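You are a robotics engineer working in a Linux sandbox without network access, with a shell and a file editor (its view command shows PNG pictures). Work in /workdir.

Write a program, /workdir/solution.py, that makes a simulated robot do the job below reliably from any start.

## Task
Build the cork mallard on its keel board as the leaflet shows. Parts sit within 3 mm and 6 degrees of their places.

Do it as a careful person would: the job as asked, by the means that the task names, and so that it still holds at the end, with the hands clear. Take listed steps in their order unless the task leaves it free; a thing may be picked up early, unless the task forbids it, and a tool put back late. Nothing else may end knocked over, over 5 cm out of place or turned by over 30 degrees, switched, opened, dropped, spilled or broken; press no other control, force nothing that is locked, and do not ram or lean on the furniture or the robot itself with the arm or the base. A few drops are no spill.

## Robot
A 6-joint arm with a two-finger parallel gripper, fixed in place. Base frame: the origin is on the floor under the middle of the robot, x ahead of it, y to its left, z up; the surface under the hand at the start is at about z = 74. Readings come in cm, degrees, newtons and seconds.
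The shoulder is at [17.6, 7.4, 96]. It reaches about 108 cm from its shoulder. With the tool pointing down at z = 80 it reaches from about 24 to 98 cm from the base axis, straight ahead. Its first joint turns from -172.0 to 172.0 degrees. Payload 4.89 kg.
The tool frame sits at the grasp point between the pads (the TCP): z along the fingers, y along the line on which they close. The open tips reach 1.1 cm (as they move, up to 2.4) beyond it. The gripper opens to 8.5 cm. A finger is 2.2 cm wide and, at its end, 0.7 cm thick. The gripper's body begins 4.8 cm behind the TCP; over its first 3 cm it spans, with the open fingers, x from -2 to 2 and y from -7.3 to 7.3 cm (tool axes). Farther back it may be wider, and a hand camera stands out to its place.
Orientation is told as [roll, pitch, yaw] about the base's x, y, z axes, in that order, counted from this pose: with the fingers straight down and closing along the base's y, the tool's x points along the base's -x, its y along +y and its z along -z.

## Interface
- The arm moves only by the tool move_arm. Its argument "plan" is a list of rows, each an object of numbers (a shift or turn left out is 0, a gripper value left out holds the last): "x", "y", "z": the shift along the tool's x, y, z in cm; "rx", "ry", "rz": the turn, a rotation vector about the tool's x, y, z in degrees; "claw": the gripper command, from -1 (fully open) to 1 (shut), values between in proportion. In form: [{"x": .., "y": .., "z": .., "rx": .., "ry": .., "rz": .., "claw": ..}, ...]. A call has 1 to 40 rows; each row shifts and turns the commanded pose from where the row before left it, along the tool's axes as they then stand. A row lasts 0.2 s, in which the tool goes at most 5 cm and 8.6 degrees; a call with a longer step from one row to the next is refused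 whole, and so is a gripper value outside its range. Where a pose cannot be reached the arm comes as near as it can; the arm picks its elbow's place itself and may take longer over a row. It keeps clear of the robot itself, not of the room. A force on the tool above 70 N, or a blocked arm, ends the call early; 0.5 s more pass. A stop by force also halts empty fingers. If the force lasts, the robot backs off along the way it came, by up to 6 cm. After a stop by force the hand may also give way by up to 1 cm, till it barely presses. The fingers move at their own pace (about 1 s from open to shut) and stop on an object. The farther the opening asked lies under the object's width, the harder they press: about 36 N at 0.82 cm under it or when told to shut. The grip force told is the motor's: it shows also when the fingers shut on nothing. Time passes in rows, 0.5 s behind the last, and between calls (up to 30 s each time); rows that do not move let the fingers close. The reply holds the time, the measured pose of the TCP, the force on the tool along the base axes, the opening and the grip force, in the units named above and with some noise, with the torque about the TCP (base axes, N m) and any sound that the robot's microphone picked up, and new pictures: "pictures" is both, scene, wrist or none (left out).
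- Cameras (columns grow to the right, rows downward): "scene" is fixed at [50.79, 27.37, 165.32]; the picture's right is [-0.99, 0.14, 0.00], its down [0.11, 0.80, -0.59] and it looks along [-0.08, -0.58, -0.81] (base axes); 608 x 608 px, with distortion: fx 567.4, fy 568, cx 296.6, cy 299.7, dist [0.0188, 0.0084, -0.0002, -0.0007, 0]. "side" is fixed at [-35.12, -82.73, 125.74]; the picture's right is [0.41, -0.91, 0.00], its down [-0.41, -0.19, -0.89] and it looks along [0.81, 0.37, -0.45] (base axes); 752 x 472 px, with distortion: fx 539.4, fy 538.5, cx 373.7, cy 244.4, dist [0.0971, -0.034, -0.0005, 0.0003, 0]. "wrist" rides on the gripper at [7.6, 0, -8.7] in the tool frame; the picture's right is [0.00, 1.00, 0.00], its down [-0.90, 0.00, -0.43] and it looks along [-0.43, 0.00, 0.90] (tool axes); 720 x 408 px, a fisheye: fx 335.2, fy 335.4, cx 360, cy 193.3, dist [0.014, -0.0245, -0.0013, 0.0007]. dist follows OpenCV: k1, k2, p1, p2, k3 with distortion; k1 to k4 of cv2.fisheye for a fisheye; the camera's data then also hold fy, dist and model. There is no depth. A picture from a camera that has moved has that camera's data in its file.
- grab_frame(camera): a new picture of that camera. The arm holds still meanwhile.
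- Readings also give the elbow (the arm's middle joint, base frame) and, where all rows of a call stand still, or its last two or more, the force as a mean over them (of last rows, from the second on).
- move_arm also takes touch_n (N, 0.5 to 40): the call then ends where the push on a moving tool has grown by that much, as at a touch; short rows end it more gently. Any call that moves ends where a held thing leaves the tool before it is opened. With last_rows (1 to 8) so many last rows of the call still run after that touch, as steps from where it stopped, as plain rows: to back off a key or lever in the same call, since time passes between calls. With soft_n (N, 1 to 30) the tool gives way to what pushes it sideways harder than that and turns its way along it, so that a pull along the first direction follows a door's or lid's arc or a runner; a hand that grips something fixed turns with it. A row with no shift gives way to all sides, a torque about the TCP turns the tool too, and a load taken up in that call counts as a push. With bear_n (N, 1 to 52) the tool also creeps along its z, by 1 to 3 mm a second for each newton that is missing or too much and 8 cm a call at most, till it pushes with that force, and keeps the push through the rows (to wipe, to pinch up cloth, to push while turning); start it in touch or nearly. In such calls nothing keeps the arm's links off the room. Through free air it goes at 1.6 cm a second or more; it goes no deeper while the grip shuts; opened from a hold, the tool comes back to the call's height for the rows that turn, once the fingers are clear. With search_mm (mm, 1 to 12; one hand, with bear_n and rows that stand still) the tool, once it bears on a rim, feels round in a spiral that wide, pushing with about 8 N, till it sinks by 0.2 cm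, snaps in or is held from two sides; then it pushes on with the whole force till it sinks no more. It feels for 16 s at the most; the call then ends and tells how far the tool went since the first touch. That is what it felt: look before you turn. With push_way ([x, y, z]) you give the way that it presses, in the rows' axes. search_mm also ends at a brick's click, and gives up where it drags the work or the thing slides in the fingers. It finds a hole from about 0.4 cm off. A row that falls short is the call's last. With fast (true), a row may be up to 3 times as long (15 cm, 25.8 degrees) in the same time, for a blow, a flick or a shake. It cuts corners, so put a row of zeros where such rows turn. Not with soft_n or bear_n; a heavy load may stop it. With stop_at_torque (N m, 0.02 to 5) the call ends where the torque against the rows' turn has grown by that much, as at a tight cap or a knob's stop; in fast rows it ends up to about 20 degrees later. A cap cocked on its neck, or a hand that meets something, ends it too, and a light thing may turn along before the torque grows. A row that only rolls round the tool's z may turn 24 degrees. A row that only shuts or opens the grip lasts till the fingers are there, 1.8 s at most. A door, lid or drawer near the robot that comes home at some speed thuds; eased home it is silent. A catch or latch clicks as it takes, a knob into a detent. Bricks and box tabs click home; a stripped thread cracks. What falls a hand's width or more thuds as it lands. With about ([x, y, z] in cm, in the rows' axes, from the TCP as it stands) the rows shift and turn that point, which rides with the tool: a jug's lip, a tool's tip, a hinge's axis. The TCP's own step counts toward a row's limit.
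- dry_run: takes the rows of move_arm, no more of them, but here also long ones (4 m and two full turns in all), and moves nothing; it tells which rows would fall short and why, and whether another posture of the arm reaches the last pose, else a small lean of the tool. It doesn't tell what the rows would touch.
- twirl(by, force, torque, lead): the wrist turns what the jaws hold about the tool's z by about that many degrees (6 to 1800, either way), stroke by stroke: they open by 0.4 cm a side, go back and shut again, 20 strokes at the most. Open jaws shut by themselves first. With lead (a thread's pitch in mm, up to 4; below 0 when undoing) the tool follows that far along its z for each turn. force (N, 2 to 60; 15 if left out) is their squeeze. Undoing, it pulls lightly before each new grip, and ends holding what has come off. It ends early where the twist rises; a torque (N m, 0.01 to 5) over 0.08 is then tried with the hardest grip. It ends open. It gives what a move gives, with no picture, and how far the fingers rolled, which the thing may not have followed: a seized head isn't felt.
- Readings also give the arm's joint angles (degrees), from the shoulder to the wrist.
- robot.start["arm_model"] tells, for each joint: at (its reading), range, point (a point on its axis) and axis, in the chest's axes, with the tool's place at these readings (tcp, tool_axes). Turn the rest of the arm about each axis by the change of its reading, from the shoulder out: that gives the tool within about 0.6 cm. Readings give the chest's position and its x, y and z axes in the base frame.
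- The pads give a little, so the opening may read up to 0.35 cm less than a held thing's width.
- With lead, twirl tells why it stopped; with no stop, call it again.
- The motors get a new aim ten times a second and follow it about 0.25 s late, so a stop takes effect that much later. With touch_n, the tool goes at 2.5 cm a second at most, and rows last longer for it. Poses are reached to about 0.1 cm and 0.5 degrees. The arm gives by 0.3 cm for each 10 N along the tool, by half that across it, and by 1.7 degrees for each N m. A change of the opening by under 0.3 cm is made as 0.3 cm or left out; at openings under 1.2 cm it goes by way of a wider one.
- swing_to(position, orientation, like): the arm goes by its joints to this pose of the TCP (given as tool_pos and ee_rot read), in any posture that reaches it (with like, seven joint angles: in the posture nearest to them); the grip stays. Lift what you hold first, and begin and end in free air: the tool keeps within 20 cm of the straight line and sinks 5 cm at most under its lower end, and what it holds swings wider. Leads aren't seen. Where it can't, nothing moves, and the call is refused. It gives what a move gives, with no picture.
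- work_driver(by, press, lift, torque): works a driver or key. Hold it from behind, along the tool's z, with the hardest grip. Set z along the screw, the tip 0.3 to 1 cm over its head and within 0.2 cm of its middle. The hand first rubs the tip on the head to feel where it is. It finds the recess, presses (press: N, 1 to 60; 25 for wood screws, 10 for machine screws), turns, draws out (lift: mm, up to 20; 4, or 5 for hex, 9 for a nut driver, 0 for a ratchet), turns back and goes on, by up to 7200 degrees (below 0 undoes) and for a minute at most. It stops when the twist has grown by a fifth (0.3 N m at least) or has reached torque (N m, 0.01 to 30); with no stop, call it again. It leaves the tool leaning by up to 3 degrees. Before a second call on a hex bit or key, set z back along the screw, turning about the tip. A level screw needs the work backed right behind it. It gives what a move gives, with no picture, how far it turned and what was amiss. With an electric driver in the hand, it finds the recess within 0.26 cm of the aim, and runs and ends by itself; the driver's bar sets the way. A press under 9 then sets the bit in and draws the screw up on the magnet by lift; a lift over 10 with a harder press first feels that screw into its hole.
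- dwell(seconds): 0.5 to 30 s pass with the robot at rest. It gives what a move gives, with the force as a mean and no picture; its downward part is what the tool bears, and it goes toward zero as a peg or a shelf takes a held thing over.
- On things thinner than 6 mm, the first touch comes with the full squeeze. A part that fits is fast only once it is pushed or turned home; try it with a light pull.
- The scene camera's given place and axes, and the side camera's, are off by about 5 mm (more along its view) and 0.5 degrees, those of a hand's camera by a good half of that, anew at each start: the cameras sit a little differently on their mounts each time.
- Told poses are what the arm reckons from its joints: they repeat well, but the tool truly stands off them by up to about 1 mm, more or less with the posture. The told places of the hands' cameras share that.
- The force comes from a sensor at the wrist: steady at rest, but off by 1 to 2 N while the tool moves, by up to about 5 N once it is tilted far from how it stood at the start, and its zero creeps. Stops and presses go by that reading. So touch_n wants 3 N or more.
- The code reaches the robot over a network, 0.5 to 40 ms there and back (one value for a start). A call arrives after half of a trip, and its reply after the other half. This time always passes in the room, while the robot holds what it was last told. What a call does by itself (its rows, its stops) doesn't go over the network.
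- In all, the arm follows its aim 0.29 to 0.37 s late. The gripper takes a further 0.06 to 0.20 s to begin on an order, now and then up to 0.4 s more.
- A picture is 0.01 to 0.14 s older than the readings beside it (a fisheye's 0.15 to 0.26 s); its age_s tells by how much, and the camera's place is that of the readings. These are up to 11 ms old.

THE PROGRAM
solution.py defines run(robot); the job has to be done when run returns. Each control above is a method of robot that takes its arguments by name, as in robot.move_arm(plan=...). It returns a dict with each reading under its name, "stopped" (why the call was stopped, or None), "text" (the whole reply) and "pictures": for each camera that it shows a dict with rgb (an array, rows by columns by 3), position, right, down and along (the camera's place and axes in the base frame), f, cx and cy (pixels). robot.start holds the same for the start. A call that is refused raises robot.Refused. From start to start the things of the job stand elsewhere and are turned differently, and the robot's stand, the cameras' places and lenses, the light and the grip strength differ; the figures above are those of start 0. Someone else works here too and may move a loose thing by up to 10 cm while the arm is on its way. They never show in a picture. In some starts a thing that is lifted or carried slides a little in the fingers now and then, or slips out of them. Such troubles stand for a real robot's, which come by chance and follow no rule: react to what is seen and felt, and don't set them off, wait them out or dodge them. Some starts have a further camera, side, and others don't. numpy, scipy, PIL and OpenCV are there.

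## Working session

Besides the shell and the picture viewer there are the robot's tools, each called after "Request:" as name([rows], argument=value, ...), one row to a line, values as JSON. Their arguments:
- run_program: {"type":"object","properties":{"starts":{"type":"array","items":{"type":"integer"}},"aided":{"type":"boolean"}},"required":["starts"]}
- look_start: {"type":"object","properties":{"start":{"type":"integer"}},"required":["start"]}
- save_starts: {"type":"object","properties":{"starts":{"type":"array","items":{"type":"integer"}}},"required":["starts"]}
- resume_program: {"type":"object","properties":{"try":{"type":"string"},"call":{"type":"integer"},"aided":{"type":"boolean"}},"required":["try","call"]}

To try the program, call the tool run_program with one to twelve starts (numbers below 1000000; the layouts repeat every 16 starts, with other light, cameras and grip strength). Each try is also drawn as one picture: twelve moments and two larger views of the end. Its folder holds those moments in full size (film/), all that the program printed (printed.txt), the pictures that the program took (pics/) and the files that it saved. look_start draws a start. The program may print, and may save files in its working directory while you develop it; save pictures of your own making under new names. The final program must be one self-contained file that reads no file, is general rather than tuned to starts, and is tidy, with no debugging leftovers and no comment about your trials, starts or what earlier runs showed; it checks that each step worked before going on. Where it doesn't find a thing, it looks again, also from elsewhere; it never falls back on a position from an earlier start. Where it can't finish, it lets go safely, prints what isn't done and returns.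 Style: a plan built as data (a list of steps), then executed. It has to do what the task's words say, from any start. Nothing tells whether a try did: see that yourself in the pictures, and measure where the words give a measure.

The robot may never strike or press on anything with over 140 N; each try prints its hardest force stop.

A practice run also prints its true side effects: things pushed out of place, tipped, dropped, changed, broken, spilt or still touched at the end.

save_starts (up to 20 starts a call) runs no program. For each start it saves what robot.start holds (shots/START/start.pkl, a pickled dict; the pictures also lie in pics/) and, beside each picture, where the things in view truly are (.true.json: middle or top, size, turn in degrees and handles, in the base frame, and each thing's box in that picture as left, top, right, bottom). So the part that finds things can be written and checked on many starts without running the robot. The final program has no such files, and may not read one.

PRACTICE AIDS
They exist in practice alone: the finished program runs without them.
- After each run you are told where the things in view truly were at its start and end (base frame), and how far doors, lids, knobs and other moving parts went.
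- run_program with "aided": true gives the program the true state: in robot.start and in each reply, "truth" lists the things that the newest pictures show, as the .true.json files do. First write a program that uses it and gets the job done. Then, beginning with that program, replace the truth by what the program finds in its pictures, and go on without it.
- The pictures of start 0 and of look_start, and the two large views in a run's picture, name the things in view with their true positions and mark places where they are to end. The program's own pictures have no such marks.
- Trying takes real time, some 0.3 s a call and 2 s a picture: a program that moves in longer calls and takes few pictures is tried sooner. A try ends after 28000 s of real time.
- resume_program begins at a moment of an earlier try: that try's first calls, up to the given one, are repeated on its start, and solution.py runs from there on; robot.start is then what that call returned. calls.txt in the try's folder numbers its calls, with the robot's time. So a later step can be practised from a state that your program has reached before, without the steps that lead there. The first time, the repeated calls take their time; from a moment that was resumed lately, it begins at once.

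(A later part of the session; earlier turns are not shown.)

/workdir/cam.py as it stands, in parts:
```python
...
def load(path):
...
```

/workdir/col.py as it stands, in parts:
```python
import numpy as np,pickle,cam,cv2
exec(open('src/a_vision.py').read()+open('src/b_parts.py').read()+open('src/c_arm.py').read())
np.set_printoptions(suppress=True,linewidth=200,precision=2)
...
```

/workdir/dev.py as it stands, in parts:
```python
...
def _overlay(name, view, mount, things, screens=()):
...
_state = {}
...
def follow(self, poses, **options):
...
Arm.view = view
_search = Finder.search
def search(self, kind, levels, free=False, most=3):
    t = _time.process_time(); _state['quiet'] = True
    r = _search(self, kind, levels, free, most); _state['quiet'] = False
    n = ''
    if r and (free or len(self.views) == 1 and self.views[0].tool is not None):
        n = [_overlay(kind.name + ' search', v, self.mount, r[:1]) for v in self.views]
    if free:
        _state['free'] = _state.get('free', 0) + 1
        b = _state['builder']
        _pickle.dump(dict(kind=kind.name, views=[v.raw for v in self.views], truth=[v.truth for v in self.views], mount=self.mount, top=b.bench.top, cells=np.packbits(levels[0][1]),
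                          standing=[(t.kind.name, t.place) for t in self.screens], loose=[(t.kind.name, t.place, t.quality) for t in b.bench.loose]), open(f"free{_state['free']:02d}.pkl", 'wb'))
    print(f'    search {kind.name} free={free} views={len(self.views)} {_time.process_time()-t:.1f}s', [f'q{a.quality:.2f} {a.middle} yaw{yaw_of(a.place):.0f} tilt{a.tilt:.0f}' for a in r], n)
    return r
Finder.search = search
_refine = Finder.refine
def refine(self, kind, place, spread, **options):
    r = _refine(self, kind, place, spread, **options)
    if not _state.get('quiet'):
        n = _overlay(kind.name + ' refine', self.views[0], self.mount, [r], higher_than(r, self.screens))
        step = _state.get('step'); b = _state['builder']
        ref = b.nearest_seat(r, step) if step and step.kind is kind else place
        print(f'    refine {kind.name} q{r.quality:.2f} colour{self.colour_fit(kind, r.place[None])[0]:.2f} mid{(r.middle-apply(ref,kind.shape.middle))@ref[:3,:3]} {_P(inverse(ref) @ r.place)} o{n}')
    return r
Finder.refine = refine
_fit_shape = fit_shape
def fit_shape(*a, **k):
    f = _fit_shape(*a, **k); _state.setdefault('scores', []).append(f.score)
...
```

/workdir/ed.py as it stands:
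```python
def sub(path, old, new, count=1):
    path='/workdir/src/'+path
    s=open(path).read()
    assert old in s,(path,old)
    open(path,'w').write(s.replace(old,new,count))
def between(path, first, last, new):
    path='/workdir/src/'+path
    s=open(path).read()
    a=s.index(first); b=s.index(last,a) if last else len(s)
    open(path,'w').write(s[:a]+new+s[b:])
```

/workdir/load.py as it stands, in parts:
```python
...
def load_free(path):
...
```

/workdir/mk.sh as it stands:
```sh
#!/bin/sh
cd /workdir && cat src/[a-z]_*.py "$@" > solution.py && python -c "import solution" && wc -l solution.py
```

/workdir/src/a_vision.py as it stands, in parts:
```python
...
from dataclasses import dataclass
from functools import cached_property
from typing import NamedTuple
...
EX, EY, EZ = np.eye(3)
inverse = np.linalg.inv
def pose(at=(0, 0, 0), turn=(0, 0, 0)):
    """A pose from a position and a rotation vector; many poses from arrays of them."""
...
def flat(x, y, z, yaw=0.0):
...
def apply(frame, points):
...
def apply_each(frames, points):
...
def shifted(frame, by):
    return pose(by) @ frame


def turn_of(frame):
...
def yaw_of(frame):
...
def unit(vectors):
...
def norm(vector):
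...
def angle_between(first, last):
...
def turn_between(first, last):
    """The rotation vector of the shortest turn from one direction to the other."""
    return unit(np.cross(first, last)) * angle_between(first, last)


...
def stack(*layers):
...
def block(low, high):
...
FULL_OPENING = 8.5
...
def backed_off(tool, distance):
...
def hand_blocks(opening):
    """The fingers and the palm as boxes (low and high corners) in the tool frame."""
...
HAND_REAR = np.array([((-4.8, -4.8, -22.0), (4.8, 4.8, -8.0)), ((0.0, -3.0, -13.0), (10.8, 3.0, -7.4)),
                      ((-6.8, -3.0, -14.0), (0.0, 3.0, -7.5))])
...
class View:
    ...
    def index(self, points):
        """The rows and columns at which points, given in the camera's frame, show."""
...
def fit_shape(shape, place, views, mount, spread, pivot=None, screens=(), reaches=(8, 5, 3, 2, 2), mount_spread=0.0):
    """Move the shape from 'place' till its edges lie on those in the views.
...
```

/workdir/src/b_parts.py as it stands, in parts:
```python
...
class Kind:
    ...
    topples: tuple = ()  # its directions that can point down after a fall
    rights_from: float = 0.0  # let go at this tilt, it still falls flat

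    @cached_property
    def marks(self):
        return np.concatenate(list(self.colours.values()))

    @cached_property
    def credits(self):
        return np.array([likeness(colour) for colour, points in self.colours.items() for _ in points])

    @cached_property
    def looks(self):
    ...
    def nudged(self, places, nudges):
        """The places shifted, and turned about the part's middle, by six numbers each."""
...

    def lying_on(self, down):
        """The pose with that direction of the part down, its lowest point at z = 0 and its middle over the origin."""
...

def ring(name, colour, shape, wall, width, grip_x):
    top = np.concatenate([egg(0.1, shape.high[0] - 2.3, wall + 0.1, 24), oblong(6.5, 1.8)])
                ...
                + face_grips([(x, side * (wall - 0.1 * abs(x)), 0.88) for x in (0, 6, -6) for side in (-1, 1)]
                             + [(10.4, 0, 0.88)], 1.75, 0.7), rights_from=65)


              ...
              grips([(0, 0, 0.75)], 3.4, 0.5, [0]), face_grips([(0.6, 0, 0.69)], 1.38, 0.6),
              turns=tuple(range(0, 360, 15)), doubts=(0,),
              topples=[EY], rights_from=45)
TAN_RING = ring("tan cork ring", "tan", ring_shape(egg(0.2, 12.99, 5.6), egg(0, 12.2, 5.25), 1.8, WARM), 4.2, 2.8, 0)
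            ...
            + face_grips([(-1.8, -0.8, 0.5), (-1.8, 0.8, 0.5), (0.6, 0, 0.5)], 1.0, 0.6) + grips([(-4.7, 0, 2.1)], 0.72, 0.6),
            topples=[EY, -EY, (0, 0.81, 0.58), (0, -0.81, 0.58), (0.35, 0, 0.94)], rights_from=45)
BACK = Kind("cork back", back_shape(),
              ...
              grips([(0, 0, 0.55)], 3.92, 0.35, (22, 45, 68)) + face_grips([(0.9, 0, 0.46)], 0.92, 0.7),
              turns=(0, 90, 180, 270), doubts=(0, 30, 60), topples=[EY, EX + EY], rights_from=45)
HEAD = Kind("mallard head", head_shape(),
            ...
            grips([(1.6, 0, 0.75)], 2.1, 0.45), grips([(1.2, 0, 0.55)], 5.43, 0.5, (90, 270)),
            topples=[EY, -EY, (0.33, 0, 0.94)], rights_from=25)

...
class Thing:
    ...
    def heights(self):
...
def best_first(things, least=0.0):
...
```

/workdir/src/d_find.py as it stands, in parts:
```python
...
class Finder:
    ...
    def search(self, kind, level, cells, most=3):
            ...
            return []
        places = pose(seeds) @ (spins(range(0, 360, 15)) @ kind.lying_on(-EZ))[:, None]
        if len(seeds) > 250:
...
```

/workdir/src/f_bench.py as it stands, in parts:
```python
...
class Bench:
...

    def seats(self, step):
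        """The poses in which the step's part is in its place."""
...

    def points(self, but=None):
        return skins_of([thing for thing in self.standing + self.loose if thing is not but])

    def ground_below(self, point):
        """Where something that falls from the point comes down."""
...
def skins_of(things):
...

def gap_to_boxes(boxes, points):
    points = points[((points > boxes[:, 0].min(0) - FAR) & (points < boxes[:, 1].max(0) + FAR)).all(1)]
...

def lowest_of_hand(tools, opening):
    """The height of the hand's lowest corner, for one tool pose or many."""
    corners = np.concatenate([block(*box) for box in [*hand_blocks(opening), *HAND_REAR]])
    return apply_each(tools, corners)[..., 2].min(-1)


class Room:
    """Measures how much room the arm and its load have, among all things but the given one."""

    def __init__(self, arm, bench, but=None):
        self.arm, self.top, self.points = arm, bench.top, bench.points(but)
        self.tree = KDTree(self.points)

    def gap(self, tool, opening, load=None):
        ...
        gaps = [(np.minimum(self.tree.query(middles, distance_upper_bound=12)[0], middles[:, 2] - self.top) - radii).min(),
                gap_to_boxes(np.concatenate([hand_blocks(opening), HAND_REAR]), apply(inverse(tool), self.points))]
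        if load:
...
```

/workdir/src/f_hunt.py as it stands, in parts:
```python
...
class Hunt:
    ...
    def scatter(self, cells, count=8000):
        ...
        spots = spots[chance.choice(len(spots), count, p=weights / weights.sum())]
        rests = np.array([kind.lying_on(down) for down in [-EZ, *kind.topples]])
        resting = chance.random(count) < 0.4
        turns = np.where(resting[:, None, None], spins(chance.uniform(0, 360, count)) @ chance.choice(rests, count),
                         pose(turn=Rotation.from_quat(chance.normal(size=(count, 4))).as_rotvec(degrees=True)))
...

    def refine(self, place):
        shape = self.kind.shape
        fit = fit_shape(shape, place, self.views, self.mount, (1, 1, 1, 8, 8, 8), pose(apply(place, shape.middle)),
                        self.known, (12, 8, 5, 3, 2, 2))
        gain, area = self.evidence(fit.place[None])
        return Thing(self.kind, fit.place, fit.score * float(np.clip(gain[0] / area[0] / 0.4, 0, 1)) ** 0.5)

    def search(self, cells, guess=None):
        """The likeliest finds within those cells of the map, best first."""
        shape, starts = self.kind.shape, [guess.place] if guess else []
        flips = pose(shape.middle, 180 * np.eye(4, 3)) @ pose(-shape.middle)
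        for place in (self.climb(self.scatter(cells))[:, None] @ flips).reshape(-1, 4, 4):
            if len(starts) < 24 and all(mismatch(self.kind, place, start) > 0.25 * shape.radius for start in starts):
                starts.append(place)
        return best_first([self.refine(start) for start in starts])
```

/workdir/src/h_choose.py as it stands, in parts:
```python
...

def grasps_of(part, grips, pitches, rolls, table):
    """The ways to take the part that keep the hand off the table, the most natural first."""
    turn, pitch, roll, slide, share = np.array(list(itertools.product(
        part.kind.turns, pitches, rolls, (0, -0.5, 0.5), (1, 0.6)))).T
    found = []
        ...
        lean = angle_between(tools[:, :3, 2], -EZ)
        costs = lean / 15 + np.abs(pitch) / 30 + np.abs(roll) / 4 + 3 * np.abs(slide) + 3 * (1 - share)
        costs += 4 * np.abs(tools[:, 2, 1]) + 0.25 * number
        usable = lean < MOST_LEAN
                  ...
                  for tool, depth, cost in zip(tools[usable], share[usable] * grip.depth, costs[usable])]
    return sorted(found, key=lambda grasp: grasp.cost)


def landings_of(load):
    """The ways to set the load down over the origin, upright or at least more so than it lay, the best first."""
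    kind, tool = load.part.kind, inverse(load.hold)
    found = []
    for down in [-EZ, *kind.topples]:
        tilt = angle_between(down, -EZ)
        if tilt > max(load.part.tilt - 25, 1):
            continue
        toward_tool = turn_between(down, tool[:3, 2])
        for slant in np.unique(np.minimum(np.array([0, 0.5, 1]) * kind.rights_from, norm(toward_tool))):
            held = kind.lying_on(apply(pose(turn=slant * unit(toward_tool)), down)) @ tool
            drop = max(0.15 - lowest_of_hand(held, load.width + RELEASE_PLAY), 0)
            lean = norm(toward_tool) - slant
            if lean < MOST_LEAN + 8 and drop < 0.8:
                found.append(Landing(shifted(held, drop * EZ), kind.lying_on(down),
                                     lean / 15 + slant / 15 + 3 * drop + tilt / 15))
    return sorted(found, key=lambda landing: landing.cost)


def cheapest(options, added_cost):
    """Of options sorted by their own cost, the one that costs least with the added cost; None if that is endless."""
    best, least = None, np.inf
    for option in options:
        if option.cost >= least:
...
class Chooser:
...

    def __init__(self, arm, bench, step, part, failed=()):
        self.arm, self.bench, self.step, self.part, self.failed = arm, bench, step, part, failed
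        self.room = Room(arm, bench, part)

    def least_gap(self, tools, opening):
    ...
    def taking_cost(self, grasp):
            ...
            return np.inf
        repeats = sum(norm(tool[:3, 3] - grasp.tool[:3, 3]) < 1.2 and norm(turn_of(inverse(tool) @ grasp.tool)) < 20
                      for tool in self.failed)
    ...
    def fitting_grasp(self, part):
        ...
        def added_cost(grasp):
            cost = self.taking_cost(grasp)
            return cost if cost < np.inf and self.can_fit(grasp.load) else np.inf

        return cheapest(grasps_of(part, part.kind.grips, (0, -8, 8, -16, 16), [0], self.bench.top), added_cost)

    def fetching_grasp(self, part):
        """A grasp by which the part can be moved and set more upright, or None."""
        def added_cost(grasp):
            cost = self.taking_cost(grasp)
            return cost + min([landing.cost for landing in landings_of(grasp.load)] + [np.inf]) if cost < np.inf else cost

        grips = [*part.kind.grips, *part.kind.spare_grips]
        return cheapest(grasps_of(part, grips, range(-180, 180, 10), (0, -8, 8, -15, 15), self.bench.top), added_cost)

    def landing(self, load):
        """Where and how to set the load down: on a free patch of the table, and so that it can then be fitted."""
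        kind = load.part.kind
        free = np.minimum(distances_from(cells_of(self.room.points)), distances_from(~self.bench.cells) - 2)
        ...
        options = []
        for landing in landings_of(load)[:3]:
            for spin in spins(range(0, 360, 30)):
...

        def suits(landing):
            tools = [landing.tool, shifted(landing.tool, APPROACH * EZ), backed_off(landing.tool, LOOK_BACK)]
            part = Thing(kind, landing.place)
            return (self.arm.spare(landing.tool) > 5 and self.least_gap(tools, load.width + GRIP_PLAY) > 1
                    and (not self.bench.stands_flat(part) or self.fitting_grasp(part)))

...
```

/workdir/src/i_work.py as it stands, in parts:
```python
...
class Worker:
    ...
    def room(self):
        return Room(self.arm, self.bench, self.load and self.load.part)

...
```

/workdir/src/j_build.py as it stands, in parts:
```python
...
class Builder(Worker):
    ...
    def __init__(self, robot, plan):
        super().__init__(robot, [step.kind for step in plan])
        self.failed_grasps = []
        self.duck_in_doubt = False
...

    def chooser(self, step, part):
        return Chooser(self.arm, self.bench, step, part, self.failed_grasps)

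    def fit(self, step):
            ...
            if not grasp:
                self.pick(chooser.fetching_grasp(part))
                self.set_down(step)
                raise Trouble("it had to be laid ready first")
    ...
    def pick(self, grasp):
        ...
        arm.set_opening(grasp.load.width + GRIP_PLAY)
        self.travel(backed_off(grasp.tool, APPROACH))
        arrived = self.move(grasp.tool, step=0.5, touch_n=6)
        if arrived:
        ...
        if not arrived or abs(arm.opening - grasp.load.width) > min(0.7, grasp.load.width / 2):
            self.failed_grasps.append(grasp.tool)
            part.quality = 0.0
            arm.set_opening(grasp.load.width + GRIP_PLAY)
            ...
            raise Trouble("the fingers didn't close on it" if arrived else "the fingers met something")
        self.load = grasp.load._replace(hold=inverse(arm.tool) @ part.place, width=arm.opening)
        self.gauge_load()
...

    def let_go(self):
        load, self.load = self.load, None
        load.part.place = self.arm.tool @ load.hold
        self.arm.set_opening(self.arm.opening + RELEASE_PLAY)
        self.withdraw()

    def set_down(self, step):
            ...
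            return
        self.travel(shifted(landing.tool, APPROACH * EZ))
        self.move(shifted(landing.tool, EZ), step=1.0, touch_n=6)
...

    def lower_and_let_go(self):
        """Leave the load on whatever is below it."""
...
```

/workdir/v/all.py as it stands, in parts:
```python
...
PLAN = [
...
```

```bash
cd /workdir && python - <<'E'
from ed import *
sub('b_parts.py','''    rights_from: float = 0.0  # let go at this tilt, it still falls flat
''','''    rights_from: float = 0.0  # let go at this tilt, it still falls flat
    reversible: bool = False  # its top and its underside are alike
''')
sub('b_parts.py','topples=[EY], rights_from=45)','topples=[EY], rights_from=45, reversible=True)')
sub('b_parts.py','topples=[EY, EX + EY], rights_from=45)','topples=[EY, EX + EY], rights_from=45, reversible=True)')
sub('b_parts.py','1.75, 0.7), rights_from=65)','1.75, 0.7),\n                topples=[EZ], rights_from=65)')
sub('a_vision.py','''    return unit(np.cross(first, last)) * angle_between(first, last)''','''    return unit(np.cross(first, last) + 1e-9 * EX) * angle_between(first, last)''')
between('f_hunt.py','    def refine(self, place):',None,'''    def refine(self, place):
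        """The part as its edges put it. Where they leave it in doubt, it is rather right side up."""
        shape = self.kind.shape
        fit = fit_shape(shape, place, self.views, self.mount, (1, 1, 1, 8, 8, 8), pose(apply(place, shape.middle)),
                        self.known, (12, 8, 5, 3, 2, 2))
        gain, area = self.evidence(fit.place[None])
        shows = float(np.clip(gain[0] / area[0] / 0.4, 0, 1))
        return Thing(self.kind, fit.place, fit.score * shows ** 0.5 * (1 if fit.place[2, 2] > -0.3 else 0.96))

    def search(self, cells, guess=None):
        """The likeliest finds within those cells of the map, best first."""
        kind, starts = self.kind, []
        flips = kind.nudged(np.eye(4), 180 * np.eye(4, 6, 3)[::-1])
        places = np.concatenate([[guess.place] if guess else np.zeros((0, 4, 4)), self.climb(self.scatter(cells))])
        for place in (places[:, None] @ flips).reshape(-1, 4, 4):
            if (len(starts) < 24 and not (kind.reversible and place[2, 2] < 0)
                    and all(mismatch(kind, place, start) > 0.25 * kind.shape.radius for start in starts)):
                starts.append(place)
        return best_first([self.refine(start) for start in starts])
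''')
sub('f_bench.py','''    def points(self, but=None):
        return skins_of([thing for thing in self.standing + self.loose if thing is not but])

''','')
sub('f_bench.py','''    """Measures how much room the arm and its load have, among all things but the given one."""

    def __init__(self, arm, bench, but=None):
        self.arm, self.top, self.points = arm, bench.top, bench.points(but)
''','''    """Measures how much room the arm and its load have, among all things but the given ones."""

    def __init__(self, arm, bench, but):
        self.arm, self.top = arm, bench.top
        self.points = skins_of([thing for thing in bench.standing + bench.loose if thing not in but])
''')
sub('f_bench.py','''def gap_to_boxes(''','''def hand_boxes(opening):
    return np.concatenate([hand_blocks(opening), HAND_REAR])


def gap_to_boxes(''')
sub('f_bench.py','[*hand_blocks(opening), *HAND_REAR]','hand_boxes(opening)')
sub('f_bench.py','gap_to_boxes(np.concatenate([hand_blocks(opening), HAND_REAR]), ','gap_to_boxes(hand_boxes(opening), ')
sub('i_work.py','self.load and self.load.part)','[self.load.part] if self.load else [])')
between('h_choose.py','def landings_of(load):','def cheapest','''def landings_of(load):
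    """The ways to set the load down over the origin, the best first: upright, or else more so than it lay."""
    kind, tool = load.part.kind, inverse(load.hold)
    found = []
    for down in [-EZ, *kind.topples]:
        rest, tilt = kind.lying_on(down), angle_between(down, -EZ)
        to_plumb = turn_between((rest @ tool)[:3, 2], -EZ)
        most = kind.rights_from if tilt < 1 else min(kind.rights_from, 20)
        for slant in np.unique(np.minimum(np.linspace(0, most, 4), norm(to_plumb))):
            lean = norm(to_plumb) - slant
            if lean > MOST_LEAN + 8:
                continue
            tipping = pose(turn=slant * unit(to_plumb))
            heel = min(apply(rest, kind.shape.corners), key=lambda corner: corner @ tipping[2, :3])
            held = pose(heel * (1, 1, 0)) @ tipping @ pose(-heel) @ rest @ tool
            drop = max(0.15 - lowest_of_hand(held, load.width + RELEASE_PLAY), 0)
            cost = lean / 15 + slant / 12 + 3 * drop + tilt / 15 + 6 * (tilt > max(load.part.tilt - 25, 1))
            if drop < 0.8:
                found.append(Landing(shifted(held, drop * EZ), rest, cost))
    return sorted(found, key=lambda landing: landing.cost)


''')
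sub('h_choose.py','0.25 * number','0.25 * min(number, 3)')
sub('h_choose.py','''    def __init__(self, arm, bench, step, part, failed=()):
        self.arm, self.bench, self.step, self.part, self.failed = arm, bench, step, part, failed
        self.room = Room(arm, bench, part)
''','''    def __init__(self, arm, bench, step, movable, failed):
        """The hand may touch the 'movable' things; 'failed' lists its poses that came to nothing."""
        self.arm, self.bench, self.step, self.failed = arm, bench, step, failed
        self.room = Room(arm, bench, movable)

    def repeats(self, tool):
        return sum(norm(other[:3, 3] - tool[:3, 3]) < 1.2 and norm(turn_of(inverse(other) @ tool)) < 20
                   for other in self.failed)
''')
between('h_choose.py','        repeats = sum(','    def seats(','''        return 4 * max(0.7 - gap, 0) + 2 * self.repeats(grasp.tool) + self.arm.turning(grasp.tool) / 1800

''')
sub('h_choose.py','''            cost = self.taking_cost(grasp)
            return cost + min(''','''            if not gap_to_boxes(hand_boxes(grasp.load.width + RELEASE_PLAY), apply(grasp.load.hold, part.kind.shape.skin)):
                return np.inf
            cost = self.taking_cost(grasp)
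            return cost + min(''')
sub('h_choose.py','landings_of(load)[:3]','landings_of(load)[:4]')
sub('h_choose.py','''backed_off(landing.tool, LOOK_BACK)]
            part = Thing(kind, landing.place)
            return (self.arm.spare(landing.tool) > 5 and self.least_gap(tools, load.width + GRIP_PLAY) > 1
''','''backed_off(landing.tool, leeway(kind))]
            part = Thing(kind, landing.place)
            return (self.arm.spare(landing.tool) > 5 and not self.repeats(landing.tool)
                    and self.least_gap(tools, load.width + GRIP_PLAY) > 1
''')
sub('h_choose.py','''def cheapest(''','''def leeway(kind):
    """How far the hand draws back from a part that may fall over onto it."""
    return max(kind.shape.radius, LOOK_BACK)


def cheapest(''')
sub('j_build.py','''    def chooser(self, step, part):
        return Chooser(self.arm, self.bench, step, part, self.failed_grasps)''','''    def chooser(self, step, *movable):
        return Chooser(self.arm, self.bench, step, movable, self.failed)''')
sub('j_build.py','self.failed_grasps = []','self.failed = []')
sub('j_build.py','''                self.pick(chooser.fetching_grasp(part))
''','''                self.pick(chooser.fetching_grasp(part) or self.chooser(step, *self.bench.loose).fetching_grasp(part))
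''')
sub('j_build.py','''        self.travel(backed_off(grasp.tool, APPROACH))
''','''        self.failed.append(grasp.tool)
        self.travel(backed_off(grasp.tool, APPROACH))
''')
sub('j_build.py','''            self.failed_grasps.append(grasp.tool)
''','')
sub('j_build.py','''        self.load = grasp.load._replace(hold''','''        self.failed.pop()
        self.load = grasp.load._replace(hold''')
sub('j_build.py','''    def let_go(self):''','''    def let_go(self, distance=LOOK_BACK):''')
sub('j_build.py','''        self.arm.set_opening(self.arm.opening + RELEASE_PLAY)
        self.withdraw()''','''        self.arm.set_opening(self.arm.opening + RELEASE_PLAY)
        self.withdraw(distance)''')
between('j_build.py','''        self.travel(shifted(landing.tool, APPROACH * EZ))''','    def lower_and_let_go','''        self.failed.append(landing.tool)
        self.travel(shifted(landing.tool, APPROACH * EZ))
        self.failed.pop()
        self.move(shifted(landing.tool, EZ), step=1.0, touch_n=6)
        self.move(landing.tool, step=0.25, touch_n=4)
        self.let_go(leeway(part.kind))
        if not self.bench.stands_flat(part):
            part.place, part.quality = landing.place, 0.0

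''')
E
python - <<'E'
s=open('/workdir/dev.py').read()
a=s.index("_search = Finder.search"); b=s.index("_refine = Finder.refine")
s=s[:a]+'''_search = Finder.search
def _desc(r): return [f'q{a.quality:.2f} {a.middle} yaw{yaw_of(a.place):.0f} tilt{a.tilt:.0f}' for a in r]
def search(self, kind, *a, **k):
    t = _time.process_time(); _state['quiet'] = True
    r = _search(self, kind, *a, **k); _state['quiet'] = False
    n = ''
    if r and len(self.views) == 1 and self.views[0].tool is not None:
        n = [_overlay(kind.name + ' search', v, self.mount, r[:1]) for v in self.views]
    print(f'    {"search" if len(self.views) == 1 else "  stock"} {kind.name} views={len(self.views)} {_time.process_time()-t:.1f}s', _desc(r), n)
    return r
Finder.search = search
_hunt = Hunt.search
def hunt(self, cells, guess=None):
    t = _time.process_time()
    r = _hunt(self, cells, guess)
    n = [_overlay(self.kind.name + ' hunt', v, self.mount, r[:1], self.known) for v in self.views]
    _state['free'] = _state.get('free', 0) + 1
    b = self.bench
    _pickle.dump(dict(kind=self.kind.name, views=[v.raw for v in self.views], truth=[v.truth for v in self.views], mount=self.mount, top=b.top, cells=np.packbits(cells), table=np.packbits(b.cells),
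                      guess=guess and guess.place, standing=[(t.kind.name, t.place) for t in b.standing], loose=[(t.kind.name, t.place, t.quality) for t in b.loose]), open(f"free{_state['free']:02d}.pkl", 'wb'))
    u = []
    for a in r:
        if all(mismatch(self.kind, a.place, o.place) > 1 for o in u): u.append(a)
    print(f"    HUNT{_state['free']} {self.kind.name} {_time.process_time()-t:.1f}s low{r[0].heights.min()-b.top:.1f}", _desc(u[:2]), f'o{n[0]}')
    return r
Hunt.search = hunt
'''+s[b:]
open('/workdir/dev.py','w').write(s)
open('/workdir/drop.py','w').write('''

# ======== practice only: let parts go on the way, to rehearse the recoveries
import inspect as _inspect
_travel = Worker.travel
_dropped = {}
def travel(self, target):
    if self.load and _inspect.stack()[1].function == 'insert':
        key = len(self.bench.built)
        rng = _state.setdefault('rng', np.random.default_rng(int(abs(self.robot.start['tool_pos'][0] * 100) + self.robot.start['pictures']['scene']['rgb'].sum() % 1000)))
        if _dropped.get(key, 0) < DROPS.get(self.load.part.kind.name, 0):
            _dropped[key] = _dropped.get(key, 0) + 1
            arm = self.arm
            stops = [arm.aim] + self.room().route(arm.aim, target, arm.opening, self.load, 3.0)
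            poses = [t for a, b in zip(stops, stops[1:]) for t in arm.between(a, b, 3.0) + [b]]
            cut = int(rng.integers(int(len(poses) * EARLIEST), len(poses)))
            rows = (poses + [poses[-1]] * 3)[:cut + 2]
            if len(rows) > 40:
                arm.follow(rows[:-40]); rows = rows[-40:]; self.watch_load()
            path = [arm.aim] + rows
            steps = [inverse(a) @ b for a, b in zip(path, path[1:])]
            wide = float(np.clip(1 - 2 * (self.load.width + 1.0) / FULL_OPENING, -1, 1))
            plan = [dict(zip(("x", "y", "z", "rx", "ry", "rz", "claw"), np.round([*s[:3, 3], *turn_of(s), wide if i >= len(steps) - 2 else 1], 5).tolist())) for i, s in enumerate(steps)]
            arm.read(self.robot.move_arm(plan=plan)); arm.aim = arm.tool; arm.claw = wide
            held = Thing(self.load.part.kind, path[-3] @ self.load.hold)
            print(f'DROP {held.kind.name} row {cut}/{len(poses)} at {held.middle} keel-frame {apply(inverse(self.bench.built[1].place), held.middle)}')
            arm.rest(); arm.set_opening(0)
            self.watch_load()
    return _travel(self, target)
Worker.travel = travel
DROPS = {k.kind.name: 1 for k in PLAN}
EARLIEST = 0.5
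Builder.TRIES = 10
''')
E
./mk.sh dev.py drop.py && python h1.py 011_start6/free01 011_start1/free04 | head -20
cat > g1.py <<'E'
from load import *
class R: pass
def rig(start):
    r=R(); r.start=pickle.load(open(f'shots/{start}/start.pkl','rb')); return Arm(r)
def show(arm,b,part):
    step=next(s for s in PLAN if s.kind is part.kind)
    c=Chooser(arm,b,step,[part],[]); t=time.time()
    g=c.fitting_grasp(part) if any(x.kind is step.onto for x in b.built) else None
    if g: print('fits',round(g.cost,2)); return None
    g=c.fetching_grasp(part)
    if not g: print(f'NO GRASP {time.time()-t:.1f}s'); return None
    l=c.landing(g.load)
    print(f'grasp {time.time()-t:.1f}s cost{g.cost:.1f} lean{angle_between(g.tool[:3,2],-EZ):.0f} w{g.load.width} at{inverse(g.load.hold)[:3,3]}','landing',l and f'cost{l.cost:.1f} lean{angle_between(l.tool[:3,2],-EZ):.0f} heldtilt{Thing(part.kind,l.tool@g.load.hold).tilt:.0f} resttilt{Thing(part.kind,l.place).tilt:.0f} {l.place[:3,3]}')
    return l and l.place
if __name__=='__main__':
  for f,st in (('011_start6/free01',6),('011_start1/free04',1)):
    kind,V,mount,b,cells=load_free('runs/'+f+'.pkl')
    part=Hunt(kind,V,mount,b).search(cells)[0]; b.loose=[t for t in b.loose if t.kind is not kind]+[part]
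    show(rig(st),b,part)
  arm=rig(1); b.loose=[]
  for kind in dict.fromkeys(s.kind for s in PLAN):
    for down in kind.topples:
      for yaw in (0,120):
        part=Thing(kind,flat(68,-20,b.top,yaw)@kind.lying_on(down),1); b.loose=[part]
        print(kind.name,np.round(down,2),end=': '); show(arm,b,part)
E
python g1.py
```

```text
2121 solution.py
011_start6/free01 notched cork ring 0.1 5.4s
   q0.65 g19/54 [ 61.07 -56.27  79.26] yaw-169 tilt69 low-0.3
   q0.47 g16/50 [ 59.38 -56.56  79.27] yaw10 tilt69 low-0.2
   q0.46 g16/45 [ 60.49 -55.68  79.64] yaw9 tilt105 low0.4
   q0.45 g18/46 [ 61.69 -55.69  78.78] yaw10 tilt105 low-0.2
011_start1/free04 mallard head 0.1 4.0s
   q0.77 g85/88 [ 71.09 -51.64  75.88] yaw-108 tilt90 low-0.1
   q0.77 g83/88 [ 71.09 -51.64  75.88] yaw-108 tilt90 low-0.1
   q0.77 g85/88 [ 71.09 -51.65  75.88] yaw-108 tilt90 low-0.1
   q0.77 g85/88 [ 71.09 -51.65  75.88] yaw-108 tilt90 low-0.2
Still running in the background as job /tmp/bash_jobs.1000/d65e660cd9f0 (pid 3759).
```

```bash
kill -- -$(cat /tmp/bash_jobs.1000/d65e660cd9f0/pid); cd /workdir; timeout 60 python -u -c "
import faulthandler; faulthandler.dump_traceback_later(50,exit=True)
import runpy; runpy.run_path('g1.py',run_name='__main__')" 2>&1 | cut -c1-200 | head -40
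```

```text
grasp 7.2s cost3.6 lean21 w1.75 at[ 6.   -5.17  0.88] landing cost8.0 lean47 heldtilt43 resttilt0 [ 94.15 -22.91  73.95]
grasp 8.8s cost1.1 lean5 w5.95 at[0.75 1.11 2.98] landing cost13.0 lean3 heldtilt87 resttilt87 [ 76.68 -16.98  75.87]
ballast weight [0. 1. 0.]: Timeout (0:00:50)!
Thread 0x00007f9688d18780 (most recent call first):
  File "/workdir/v/all.py", line 1133 in lowest_of_hand
  File "/workdir/v/all.py", line 1372 in landings_of
  File "/workdir/v/all.py", line 1456 in added_cost
  File "/workdir/v/all.py", line 1390 in cheapest
  File "/workdir/v/all.py", line 1459 in fetching_grasp
  File "g1.py", line 10 in show
  File "g1.py", line 25 in <module>
  File "<frozen runpy>", line 88 in _run_code
  File "<frozen runpy>", line 98 in _run_module_code
  File "<frozen runpy>", line 294 in run_path
  File "<string>", line 3 in <module>
```

```bash
cd /workdir && python - <<'E'
from ed import *
sub('a_vision.py','from functools import cached_property','from functools import cache, cached_property')
between('b_parts.py','    def lying_on(self, down):','def ring(','''    @cached_property
    def rests(self):
        """The poses in which it can lie, upright first: its lowest point at z = 0, its middle over the origin."""
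        turns = pose(turn=[turn_between(down, -EZ) for down in [-EZ, *self.topples]])
        heights = apply_each(turns, self.shape.skin)[..., 2].min(1)
        return pose(-np.column_stack([(turns[:, :2, :3] @ self.shape.middle), heights])) @ turns


''')
sub('d_find.py','kind.lying_on(-EZ)','kind.rests[0]')
sub('f_hunt.py','''        rests = np.array([kind.lying_on(down) for down in [-EZ, *kind.topples]])
''','')
sub('f_hunt.py','chance.choice(rests, count)','chance.choice(kind.rests, count)')
sub('h_choose.py','''    for down in [-EZ, *kind.topples]:
        rest, tilt = kind.lying_on(down), angle_between(down, -EZ)
        to_plumb = turn_between((rest @ tool)[:3, 2], -EZ)
''','''    for rest in kind.rests:
        tilt, to_plumb = angle_between(rest[:3, 2], EZ), turn_between((rest @ tool)[:3, 2], -EZ)
''')
sub('h_choose.py','''            heel = min(apply(rest, kind.shape.corners), key=lambda corner: corner @ tipping[2, :3])
            held = pose(heel * (1, 1, 0)) @ tipping @ pose(-heel) @ rest @ tool
''','''            heel = corners[(corners @ tipping[2, :3]).argmin()]
            held = shifted(tipping @ rest @ tool, heel * (1, 1, 0) - apply(tipping, heel))
''')
sub('h_choose.py','''        most = kind.rights_from if''','''        corners = apply(rest, kind.shape.corners)
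        most = kind.rights_from if''')
sub('a_vision.py','''    return pose(by) @ frame
''','''    result = frame.copy()
    result[:3, 3] += by
    return result
''')
sub('f_bench.py','''def lowest_of_hand(tools, opening):
    """The height of the hand's lowest corner, for one tool pose or many."""
    corners = np.concatenate([block(*box) for box in hand_boxes(opening)])
    return apply_each(tools, corners)[..., 2].min(-1)
''','''@cache
def hand_corners(opening):
    return np.concatenate([block(*box) for box in hand_boxes(opening)])


def lowest_of_hand(tools, opening):
    """The height of the hand's lowest corner, for one tool pose or many."""
    return apply_each(tools, hand_corners(opening))[..., 2].min(-1)
''')
sub('b_parts.py','range(0, 360, 15)), doubts','range(0, 360, 30)), doubts')
sub('h_choose.py','def grasps_of(part, grips, pitches, rolls, table):','def grasps_of(part, grips, table, pitches, rolls=(0,), slides=(0,)):')
sub('h_choose.py','pitches, rolls, (0, -0.5, 0.5), (1, 0.6)','pitches, rolls, slides, (1, 0.6)')
sub('h_choose.py','np.abs(pitch) / 30','np.minimum(np.abs(pitch), 20) / 30')
sub('h_choose.py','''        return cheapest(grasps_of(part, part.kind.grips, (0, -8, 8, -16, 16), [0], self.bench.top), added_cost)''',
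'''        grasps = grasps_of(part, part.kind.grips, self.bench.top, (0, -8, 8, -16, 16), slides=(0, -0.5, 0.5))
        return cheapest(grasps, added_cost)''')
between('h_choose.py','    def fetching_grasp','    def landing(','''    def fetching_grasp(self, part):
        """A grasp by which the part can be moved and set more upright, or None."""
        def added_cost(grasp):
            clear = gap_to_boxes(hand_boxes(grasp.load.width + RELEASE_PLAY), apply(grasp.load.hold, part.kind.shape.skin))
            return self.taking_cost(grasp) if clear else np.inf

        grips = [*part.kind.grips, *part.kind.spare_grips]
        grasps = grasps_of(part, grips, self.bench.top, range(-180, 180, 10), rolls=(0, -8, 8, -15, 15))
        return cheapest([grasp._replace(cost=grasp.cost + landings[0].cost)
                         for grasp in grasps if (landings := landings_of(grasp.load))], added_cost)

''')
sub('h_choose.py','''    """Of options sorted by their own cost, the one that costs least with the added cost; None if that is endless."""
    best, least = None, np.inf
    for option in options:''','''    """The option that costs least with the added cost; None if that is endless."""
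    best, least = None, np.inf
    for option in sorted(options, key=lambda option: option.cost):''')
sub('h_choose.py','''    return sorted(found, key=lambda grasp: grasp.cost)''','''    return found''')
sub('h_choose.py','off the table, the most natural first.','off the table; the more natural ones cost less.')
E
sed -i 's/for down in kind.topples:/for down,rest in zip(kind.topples,kind.rests[1:]):/; s/kind.lying_on(down)/rest/' g1.py
timeout 500 python -u g1.py 2>&1 | cut -c1-200
```

```text
grasp 0.6s cost10.3 lean21 w1.75 at[ 6.   -5.17  0.88] landing cost8.0 lean47 heldtilt43 resttilt0 [ 94.15 -22.91  73.95]
grasp 1.0s cost13.1 lean5 w5.95 at[0.75 1.11 2.98] landing cost13.0 lean3 heldtilt87 resttilt87 [ 76.68 -16.98  75.87]
ballast weight [0. 1. 0.]: 
```

```bash
cd /workdir && python - <<'E'
from ed import *
between('h_choose.py','        def suits(landing):',None,'''        def has_room(landing):
            tools = [landing.tool, shifted(landing.tool, APPROACH * EZ), backed_off(landing.tool, leeway(kind))]
            return (self.arm.spare(landing.tool) > 5 and not self.repeats(landing.tool)
                    and self.least_gap(tools, load.width + GRIP_PLAY) > 1)

        def serves(landing):
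            part = Thing(kind, landing.place)
            return not self.bench.stands_flat(part) or self.fitting_grasp(part)

        roomy = list(itertools.islice(filter(has_room, sorted(options, key=lambda landing: landing.cost)), 60))
        return next(itertools.chain(filter(serves, roomy), roomy), None)
''')
E
sed -i 's/  arm=rig(1); b.loose=\[\]/  arm=rig(1); b.loose=[]; Chooser.can_fit=lambda s,l:True/' g1.py; sed -i 's/g=c.fitting_grasp(part) if any(x.kind is step.onto for x in b.built) else None/g=None/' g1.py
timeout 500 python -u g1.py 2>&1 | cut -c1-200
```

```text
grasp 0.8s cost10.3 lean21 w1.75 at[ 6.   -5.17  0.88] landing cost8.0 lean47 heldtilt43 resttilt0 [ 94.15 -22.91  73.95]
grasp 1.2s cost13.1 lean5 w5.95 at[0.75 1.11 2.98] landing cost13.0 lean3 heldtilt87 resttilt87 [ 76.68 -16.98  75.87]
ballast weight [0. 1. 0.]: grasp 1.4s cost6.9 lean50 w3.4 at[-0.   -1.17  2.15] landing cost3.9 lean25 heldtilt15 resttilt0 [ 76.   -11.    74.02]
ballast weight [0. 1. 0.]: grasp 1.5s cost6.9 lean40 w3.4 at[-0.   -1.4   1.92] landing cost4.6 lean35 heldtilt15 resttilt0 [ 76.   -11.    74.02]
tan cork ring [0. 0. 1.]: grasp 0.3s cost19.9 lean0 w2.8 at[ 0.    4.2  -0.95] landing cost19.1 lean0 heldtilt180 resttilt180 [ 75.83 -20.1   75.82]
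tan cork ring [0. 0. 1.]: grasp 0.3s cost19.9 lean0 w2.8 at[ 0.    4.2  -0.95] landing cost19.1 lean0 heldtilt180 resttilt180 [ 75.83 -20.1   75.82]
dark cork ring [0. 0. 1.]: grasp 0.3s cost19.9 lean0 w2.8 at[ 0.5   4.2  -0.95] landing cost19.1 lean0 heldtilt180 resttilt180 [ 75.83 -20.1   75.77]
dark cork ring [0. 0. 1.]: grasp 0.3s cost19.9 lean0 w2.8 at[ 0.5   4.2  -0.95] landing cost19.1 lean0 heldtilt180 resttilt180 [ 75.83 -20.1   75.77]
notched cork ring [0. 0. 1.]: grasp 0.3s cost19.9 lean0 w2.6 at[ 0.5   4.05 -0.97] landing cost19.1 lean0 heldtilt180 resttilt180 [ 75.85 -20.09  75.77]
notched cork ring [0. 0. 1.]: grasp 0.3s cost19.9 lean0 w2.6 at[ 0.5   4.05 -0.97] landing cost19.1 lean0 heldtilt180 resttilt180 [ 75.85 -20.09  75.77]
tail board [0. 1. 0.]: grasp 0.8s cost7.5 lean0 w1.0 at[-1.8  -2.63  0.5 ] landing cost7.8 lean45 heldtilt45 resttilt0 [ 75.91 -11.    74.02]
tail board [0. 1. 0.]: grasp 0.8s cost7.5 lean0 w1.0 at[-1.8  -2.63  0.5 ] landing cost7.8 lean45 heldtilt45 resttilt0 [ 75.91 -11.    74.02]
tail board [-0. -1. -0.]: grasp 1.0s cost7.5 lean0 w1.0 at[-1.8   2.63  0.5 ] landing cost7.8 lean45 heldtilt45 resttilt0 [ 75.91 -11.    74.02]
tail board [-0. -1. -0.]: grasp 1.0s cost7.5 lean0 w1.0 at[-1.8   2.63  0.5 ] landing cost7.8 lean45 heldtilt45 resttilt0 [ 75.91 -11.    74.02]
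tail board [0.   0.81 0.58]: grasp 0.6s cost11.5 lean36 w1.0 at[-1.8  -2.63  0.5 ] landing cost7.0 lean0 heldtilt90 resttilt90 [75.91 -9.5  75.82]
tail board [0.   0.81 0.58]: grasp 0.6s cost11.5 lean36 w1.0 at[-1.8  -2.63  0.5 ] landing cost7.0 lean0 heldtilt90 resttilt90 [75.91 -9.5  75.82]
tail board [ 0.   -0.81  0.58]: grasp 0.6s cost11.5 lean36 w1.0 at[-1.8   2.63  0.5 ] landing cost7.0 lean0 heldtilt90 resttilt90 [ 71.07 -16.84  75.82]
tail board [ 0.   -0.81  0.58]: grasp 0.6s cost11.5 lean36 w1.0 at[-1.8   2.63  0.5 ] landing cost7.0 lean0 heldtilt90 resttilt90 [ 71.07 -16.84  75.82]
tail board [0.35 0.   0.94]: grasp 1.0s cost13.3 lean0 w3.6 at[-5.55  0.   -1.19] landing cost13.6 lean37 heldtilt143 resttilt126 [ 79.29 -10.51  76.07]
tail board [0.35 0.   0.94]: grasp 1.0s cost13.3 lean0 w3.6 at[-5.55  0.   -1.19] landing cost13.6 lean37 heldtilt143 resttilt126 [ 79.29 -10.51  76.07]
cork back [0.   0.62 0.78]: grasp 0.6s cost13.9 lean52 w0.94 at[ 8.3  -3.63  0.47] landing cost7.7 lean53 heldtilt37 resttilt0 [ 76.17 -19.9   74.02]
cork back [0.   0.62 0.78]: grasp 0.6s cost13.9 lean52 w0.94 at[ 8.3  -3.63  0.47] landing cost7.7 lean53 heldtilt37 resttilt0 [ 76.17 -19.9   74.02]
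cork back [ 0.   -0.62  0.78]: grasp 0.6s cost13.9 lean52 w0.94 at[8.3  3.63 0.47] landing cost7.7 lean53 heldtilt37 resttilt0 [ 82.2  -17.    74.02]
cork back [ 0.   -0.62  0.78]: grasp 0.6s cost13.9 lean52 w0.94 at[8.3  3.63 0.47] landing cost7.7 lean53 heldtilt37 resttilt0 [ 82.2  -17.    74.02]
cork back [0. 0. 1.]: NO GRASP 0.0s
cork back [0. 0. 1.]: NO GRASP 0.0s
neck collar [0. 1. 0.]: grasp 1.3s cost6.9 lean50 w3.92 at[-0.   -1.23  2.02] landing cost3.9 lean25 heldtilt15 resttilt0 [ 76.   -11.    74.02]
neck collar [0. 1. 0.]: grasp 1.2s cost6.9 lean40 w3.92 at[-0.   -1.47  1.78] landing cost4.6 lean35 heldtilt15 resttilt0 [ 76.   -11.    74.02]
neck collar [1. 1. 0.]: grasp 1.2s cost7.4 lean50 w3.92 at[-0.87 -0.87  2.02] landing cost3.9 lean25 heldtilt15 resttilt0 [ 76.   -11.    74.02]
neck collar [1. 1. 0.]: grasp 1.2s cost7.4 lean40 w3.92 at[-1.04 -1.04  1.78] landing cost4.6 lean35 heldtilt15 resttilt0 [ 76.   -11.    74.02]
mallard head [ 0.    1.   -0.05]: grasp 0.7s cost7.0 lean47 w5.48 at[ 0.68 -0.65  4.57] landing cost3.7 lean40 heldtilt0 resttilt0 [ 73.   -16.32  74.02]
mallard head [ 0.    1.   -0.05]: grasp 0.7s cost7.0 lean47 w5.48 at[ 0.68 -0.65  4.57] landing cost3.7 lean40 heldtilt0 resttilt0 [ 73.   -16.32  74.02]
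mallard head [ 0.   -1.   -0.05]: grasp 1.0s cost7.1 lean17 w5.48 at[0.68 0.95 4.15] landing cost5.8 lean62 heldtilt8 resttilt0 [ 69.66 -19.41  74.02]
mallard head [ 0.   -1.   -0.05]: grasp 0.8s cost7.0 lean27 w5.48 at[0.68 0.87 4.31] landing cost5.0 lean60 heldtilt0 resttilt0 [ 69.66 -19.41  74.02]
mallard head [ 1.    0.   -0.56]: grasp 0.8s cost4.7 lean1 w3.95 at[0.08 0.   4.33] landing cost5.0 lean60 heldtilt0 resttilt0 [ 76.34 -10.41  74.02]
mallard head [ 1.    0.   -0.56]: grasp 0.7s cost4.6 lean51 w3.95 at[0.82 0.   4.84] landing cost1.7 lean10 heldtilt0 resttilt0 [ 72.32 -17.    74.02]
mallard head [1. 0. 0.]: grasp 0.8s cost6.7 lean20 w3.95 at[ 0.   -0.    4.16] landing cost5.7 lean9 heldtilt61 resttilt61 [ 75.93 -17.    75.68]
mallard head [1. 0. 0.]: grasp 0.9s cost6.7 lean40 w3.95 at[ 0.19 -0.    4.48] landing cost4.4 lean50 heldtilt0 resttilt0 [ 73.59 -16.66  74.02]
mallard head [-1. -0. -0.]: grasp 0.8s cost6.7 lean50 w3.95 at[ 1.68 -0.    4.61] landing cost3.7 lean40 heldtilt0 resttilt0 [ 73.68 -17.    74.02]
mallard head [-1. -0. -0.]: grasp 0.8s cost6.7 lean40 w3.95 at[1.81 0.   4.48] landing cost4.3 lean50 heldtilt0 resttilt0 [ 73.68 -17.    74.02]
bill [0. 1. 0.]: grasp 0.4s cost8.8 lean40 w5.43 at[ 1.2  -1.32  1.66] landing cost4.7 lean25 heldtilt25 resttilt0 [76.   -9.79 73.9 ]
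bill [0. 1. 0.]: grasp 0.4s cost8.8 lean40 w5.43 at[ 1.2  -1.32  1.66] landing cost4.7 lean25 heldtilt25 resttilt0 [76.   -9.79 73.9 ]
bill [-0. -1. -0.]: grasp 0.4s cost8.6 lean20 w5.43 at[1.2  1.43 1.07] landing cost7.1 lean45 heldtilt25 resttilt0 [ 70.   -18.79  73.9 ]
bill [-0. -1. -0.]: grasp 0.4s cost8.6 lean20 w5.43 at[1.2  1.43 1.07] landing cost7.1 lean45 heldtilt25 resttilt0 [ 70.   -18.79  73.9 ]
bill [0.33 0.   0.94]: grasp 0.3s cost18.7 lean1 w2.1 at[ 0.87 -0.   -1.26] landing cost17.7 lean1 heldtilt161 resttilt161 [ 75.17 -11.    75.77]
bill [0.33 0.   0.94]: grasp 0.3s cost18.7 lean1 w2.1 at[ 0.87 -0.   -1.26] landing cost17.7 lean1 heldtilt161 resttilt161 [ 75.17 -11.    75.77]
```

```bash
cd /workdir && python - <<'E'
from ed import *
sub('h_choose.py','range(-180, 180, 10)','range(-180, 180, 9)')
sub('h_choose.py','''            cost = lean / 15 + slant / 12 + 3 * drop + tilt / 15 + 6 * (tilt > max(load.part.tilt - 25, 1))
''','''            cost = lean / 15 + max(lean - 50, 0) / 10 + slant / 12 + 3 * drop
            if tilt > 1:
                cost += 2 + tilt / 10 + 6 * (tilt > load.part.tilt - 25)
''')
sub('b_parts.py','(0.33, 0, 0.94)], rights_from=25','(0.33, 0, 0.94)], rights_from=45')
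sub('b_parts.py','(0.35, 0, 0.94)], rights_from=45','(0.35, 0, 0.94)], rights_from=55')
E
sed -i 's/for yaw in (0,120)/for yaw in (120,)/' g1.py
timeout 500 python -u g1.py 2>&1 | cut -c1-150; ./mk.sh dev.py drop.py
```

```text
grasp 0.9s cost10.3 lean21 w1.75 at[ 6.   -5.17  0.88] landing cost8.0 lean47 heldtilt43 resttilt0 [ 94.15 -22.91  73.95]
grasp 1.8s cost18.0 lean5 w5.95 at[0.75 1.11 2.98] landing cost17.9 lean3 heldtilt87 resttilt87 [ 76.68 -16.98  75.87]
ballast weight [0. 1. 0.]: grasp 1.6s cost6.9 lean36 w3.4 at[ 0.   -1.47  1.82] landing cost4.8 lean39 heldtilt15 resttilt0 [ 73.   -17.    74.02]
tan cork ring [0. 0. 1.]: grasp 0.3s cost27.9 lean0 w2.8 at[ 0.    4.2  -0.95] landing cost27.1 lean0 heldtilt180 resttilt180 [ 75.83 -20.1   75.82]
dark cork ring [0. 0. 1.]: grasp 0.3s cost27.9 lean0 w2.8 at[ 0.5   4.2  -0.95] landing cost27.1 lean0 heldtilt180 resttilt180 [ 75.83 -20.1   75.77]
notched cork ring [0. 0. 1.]: grasp 0.3s cost27.9 lean0 w2.6 at[ 0.5   4.05 -0.97] landing cost27.1 lean0 heldtilt180 resttilt180 [ 75.85 -20.09  75.7
tail board [0. 1. 0.]: grasp 0.9s cost7.7 lean0 w1.0 at[-1.8  -2.63  0.5 ] landing cost7.9 lean35 heldtilt55 resttilt0 [ 75.91 -11.    74.02]
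tail board [-0. -1. -0.]: grasp 1.0s cost7.7 lean0 w1.0 at[-1.8   2.63  0.5 ] landing cost7.9 lean35 heldtilt55 resttilt0 [ 75.91 -11.    74.02]
tail board [0.   0.81 0.58]: grasp 0.6s cost12.4 lean36 w1.0 at[-1.8  -2.63  0.5 ] landing cost7.9 lean35 heldtilt55 resttilt0 [ 75.91 -11.    74.02]
tail board [ 0.   -0.81  0.58]: grasp 0.7s cost12.4 lean36 w1.0 at[-1.8   2.63  0.5 ] landing cost7.9 lean35 heldtilt55 resttilt0 [ 75.91 -11.    74.0
tail board [0.35 0.   0.94]: grasp 1.0s cost12.8 lean52 w3.6 at[-6.71 -0.    0.01] landing cost9.4 lean53 heldtilt55 resttilt0 [ 82.09 -11.    74.02]
cork back [0.   0.62 0.78]: grasp 0.4s cost14.2 lean52 w0.94 at[ 8.3  -3.63  0.47] landing cost8.0 lean35 heldtilt55 resttilt0 [ 76.17 -19.9   74.02]
cork back [ 0.   -0.62  0.78]: grasp 0.5s cost14.2 lean52 w0.94 at[8.3  3.63 0.47] landing cost8.0 lean35 heldtilt55 resttilt0 [ 76.17 -19.9   74.02]
cork back [0. 0. 1.]: NO GRASP 0.0s
neck collar [0. 1. 0.]: grasp 1.3s cost6.9 lean36 w3.92 at[ 0.   -1.55  1.67] landing cost4.8 lean39 heldtilt15 resttilt0 [ 73.   -17.    74.02]
neck collar [1. 1. 0.]: grasp 1.3s cost7.4 lean45 w3.92 at[-0.96 -0.96  1.9 ] landing cost4.2 lean30 heldtilt15 resttilt0 [ 76.   -11.    74.02]
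mallard head [ 0.    1.   -0.05]: grasp 0.7s cost7.0 lean51 w5.48 at[ 0.68 -0.59  4.62] landing cost3.4 lean36 heldtilt0 resttilt0 [ 73.   -16.32  74.
mallard head [ 0.   -1.   -0.05]: grasp 0.7s cost7.0 lean42 w5.48 at[0.68 0.71 4.51] landing cost4.0 lean45 heldtilt0 resttilt0 [ 70.   -19.32  74.02]
mallard head [ 1.    0.   -0.56]: grasp 0.7s cost4.6 lean52 w3.95 at[0.83 0.   4.85] landing cost1.6 lean9 heldtilt0 resttilt0 [ 72.32 -17.    74.02]
mallard head [1. 0. 0.]: grasp 0.9s cost6.7 lean45 w3.95 at[ 0.25 -0.    4.55] landing cost4.0 lean45 heldtilt0 resttilt0 [ 76.59 -10.66  74.02]
mallard head [-1. -0. -0.]: grasp 0.8s cost6.7 lean45 w3.95 at[1.75 0.   4.55] landing cost4.0 lean45 heldtilt0 resttilt0 [ 73.68 -17.    74.02]
bill [0. 1. 0.]: grasp 0.4s cost7.9 lean18 w5.43 at[ 1.2  -1.45  1.02] landing cost6.5 lean27 heldtilt45 resttilt0 [76.   -9.79 73.9 ]
bill [-0. -1. -0.]: grasp 0.4s cost7.9 lean18 w5.43 at[1.2  1.45 1.02] landing cost6.5 lean27 heldtilt45 resttilt0 [76.   -9.79 73.9 ]
bill [0.33 0.   0.94]: grasp 0.3s cost26.1 lean1 w2.1 at[ 0.94 -0.   -1.29] landing cost25.1 lean1 heldtilt161 resttilt161 [ 75.17 -11.    75.77]
2133 solution.py
```

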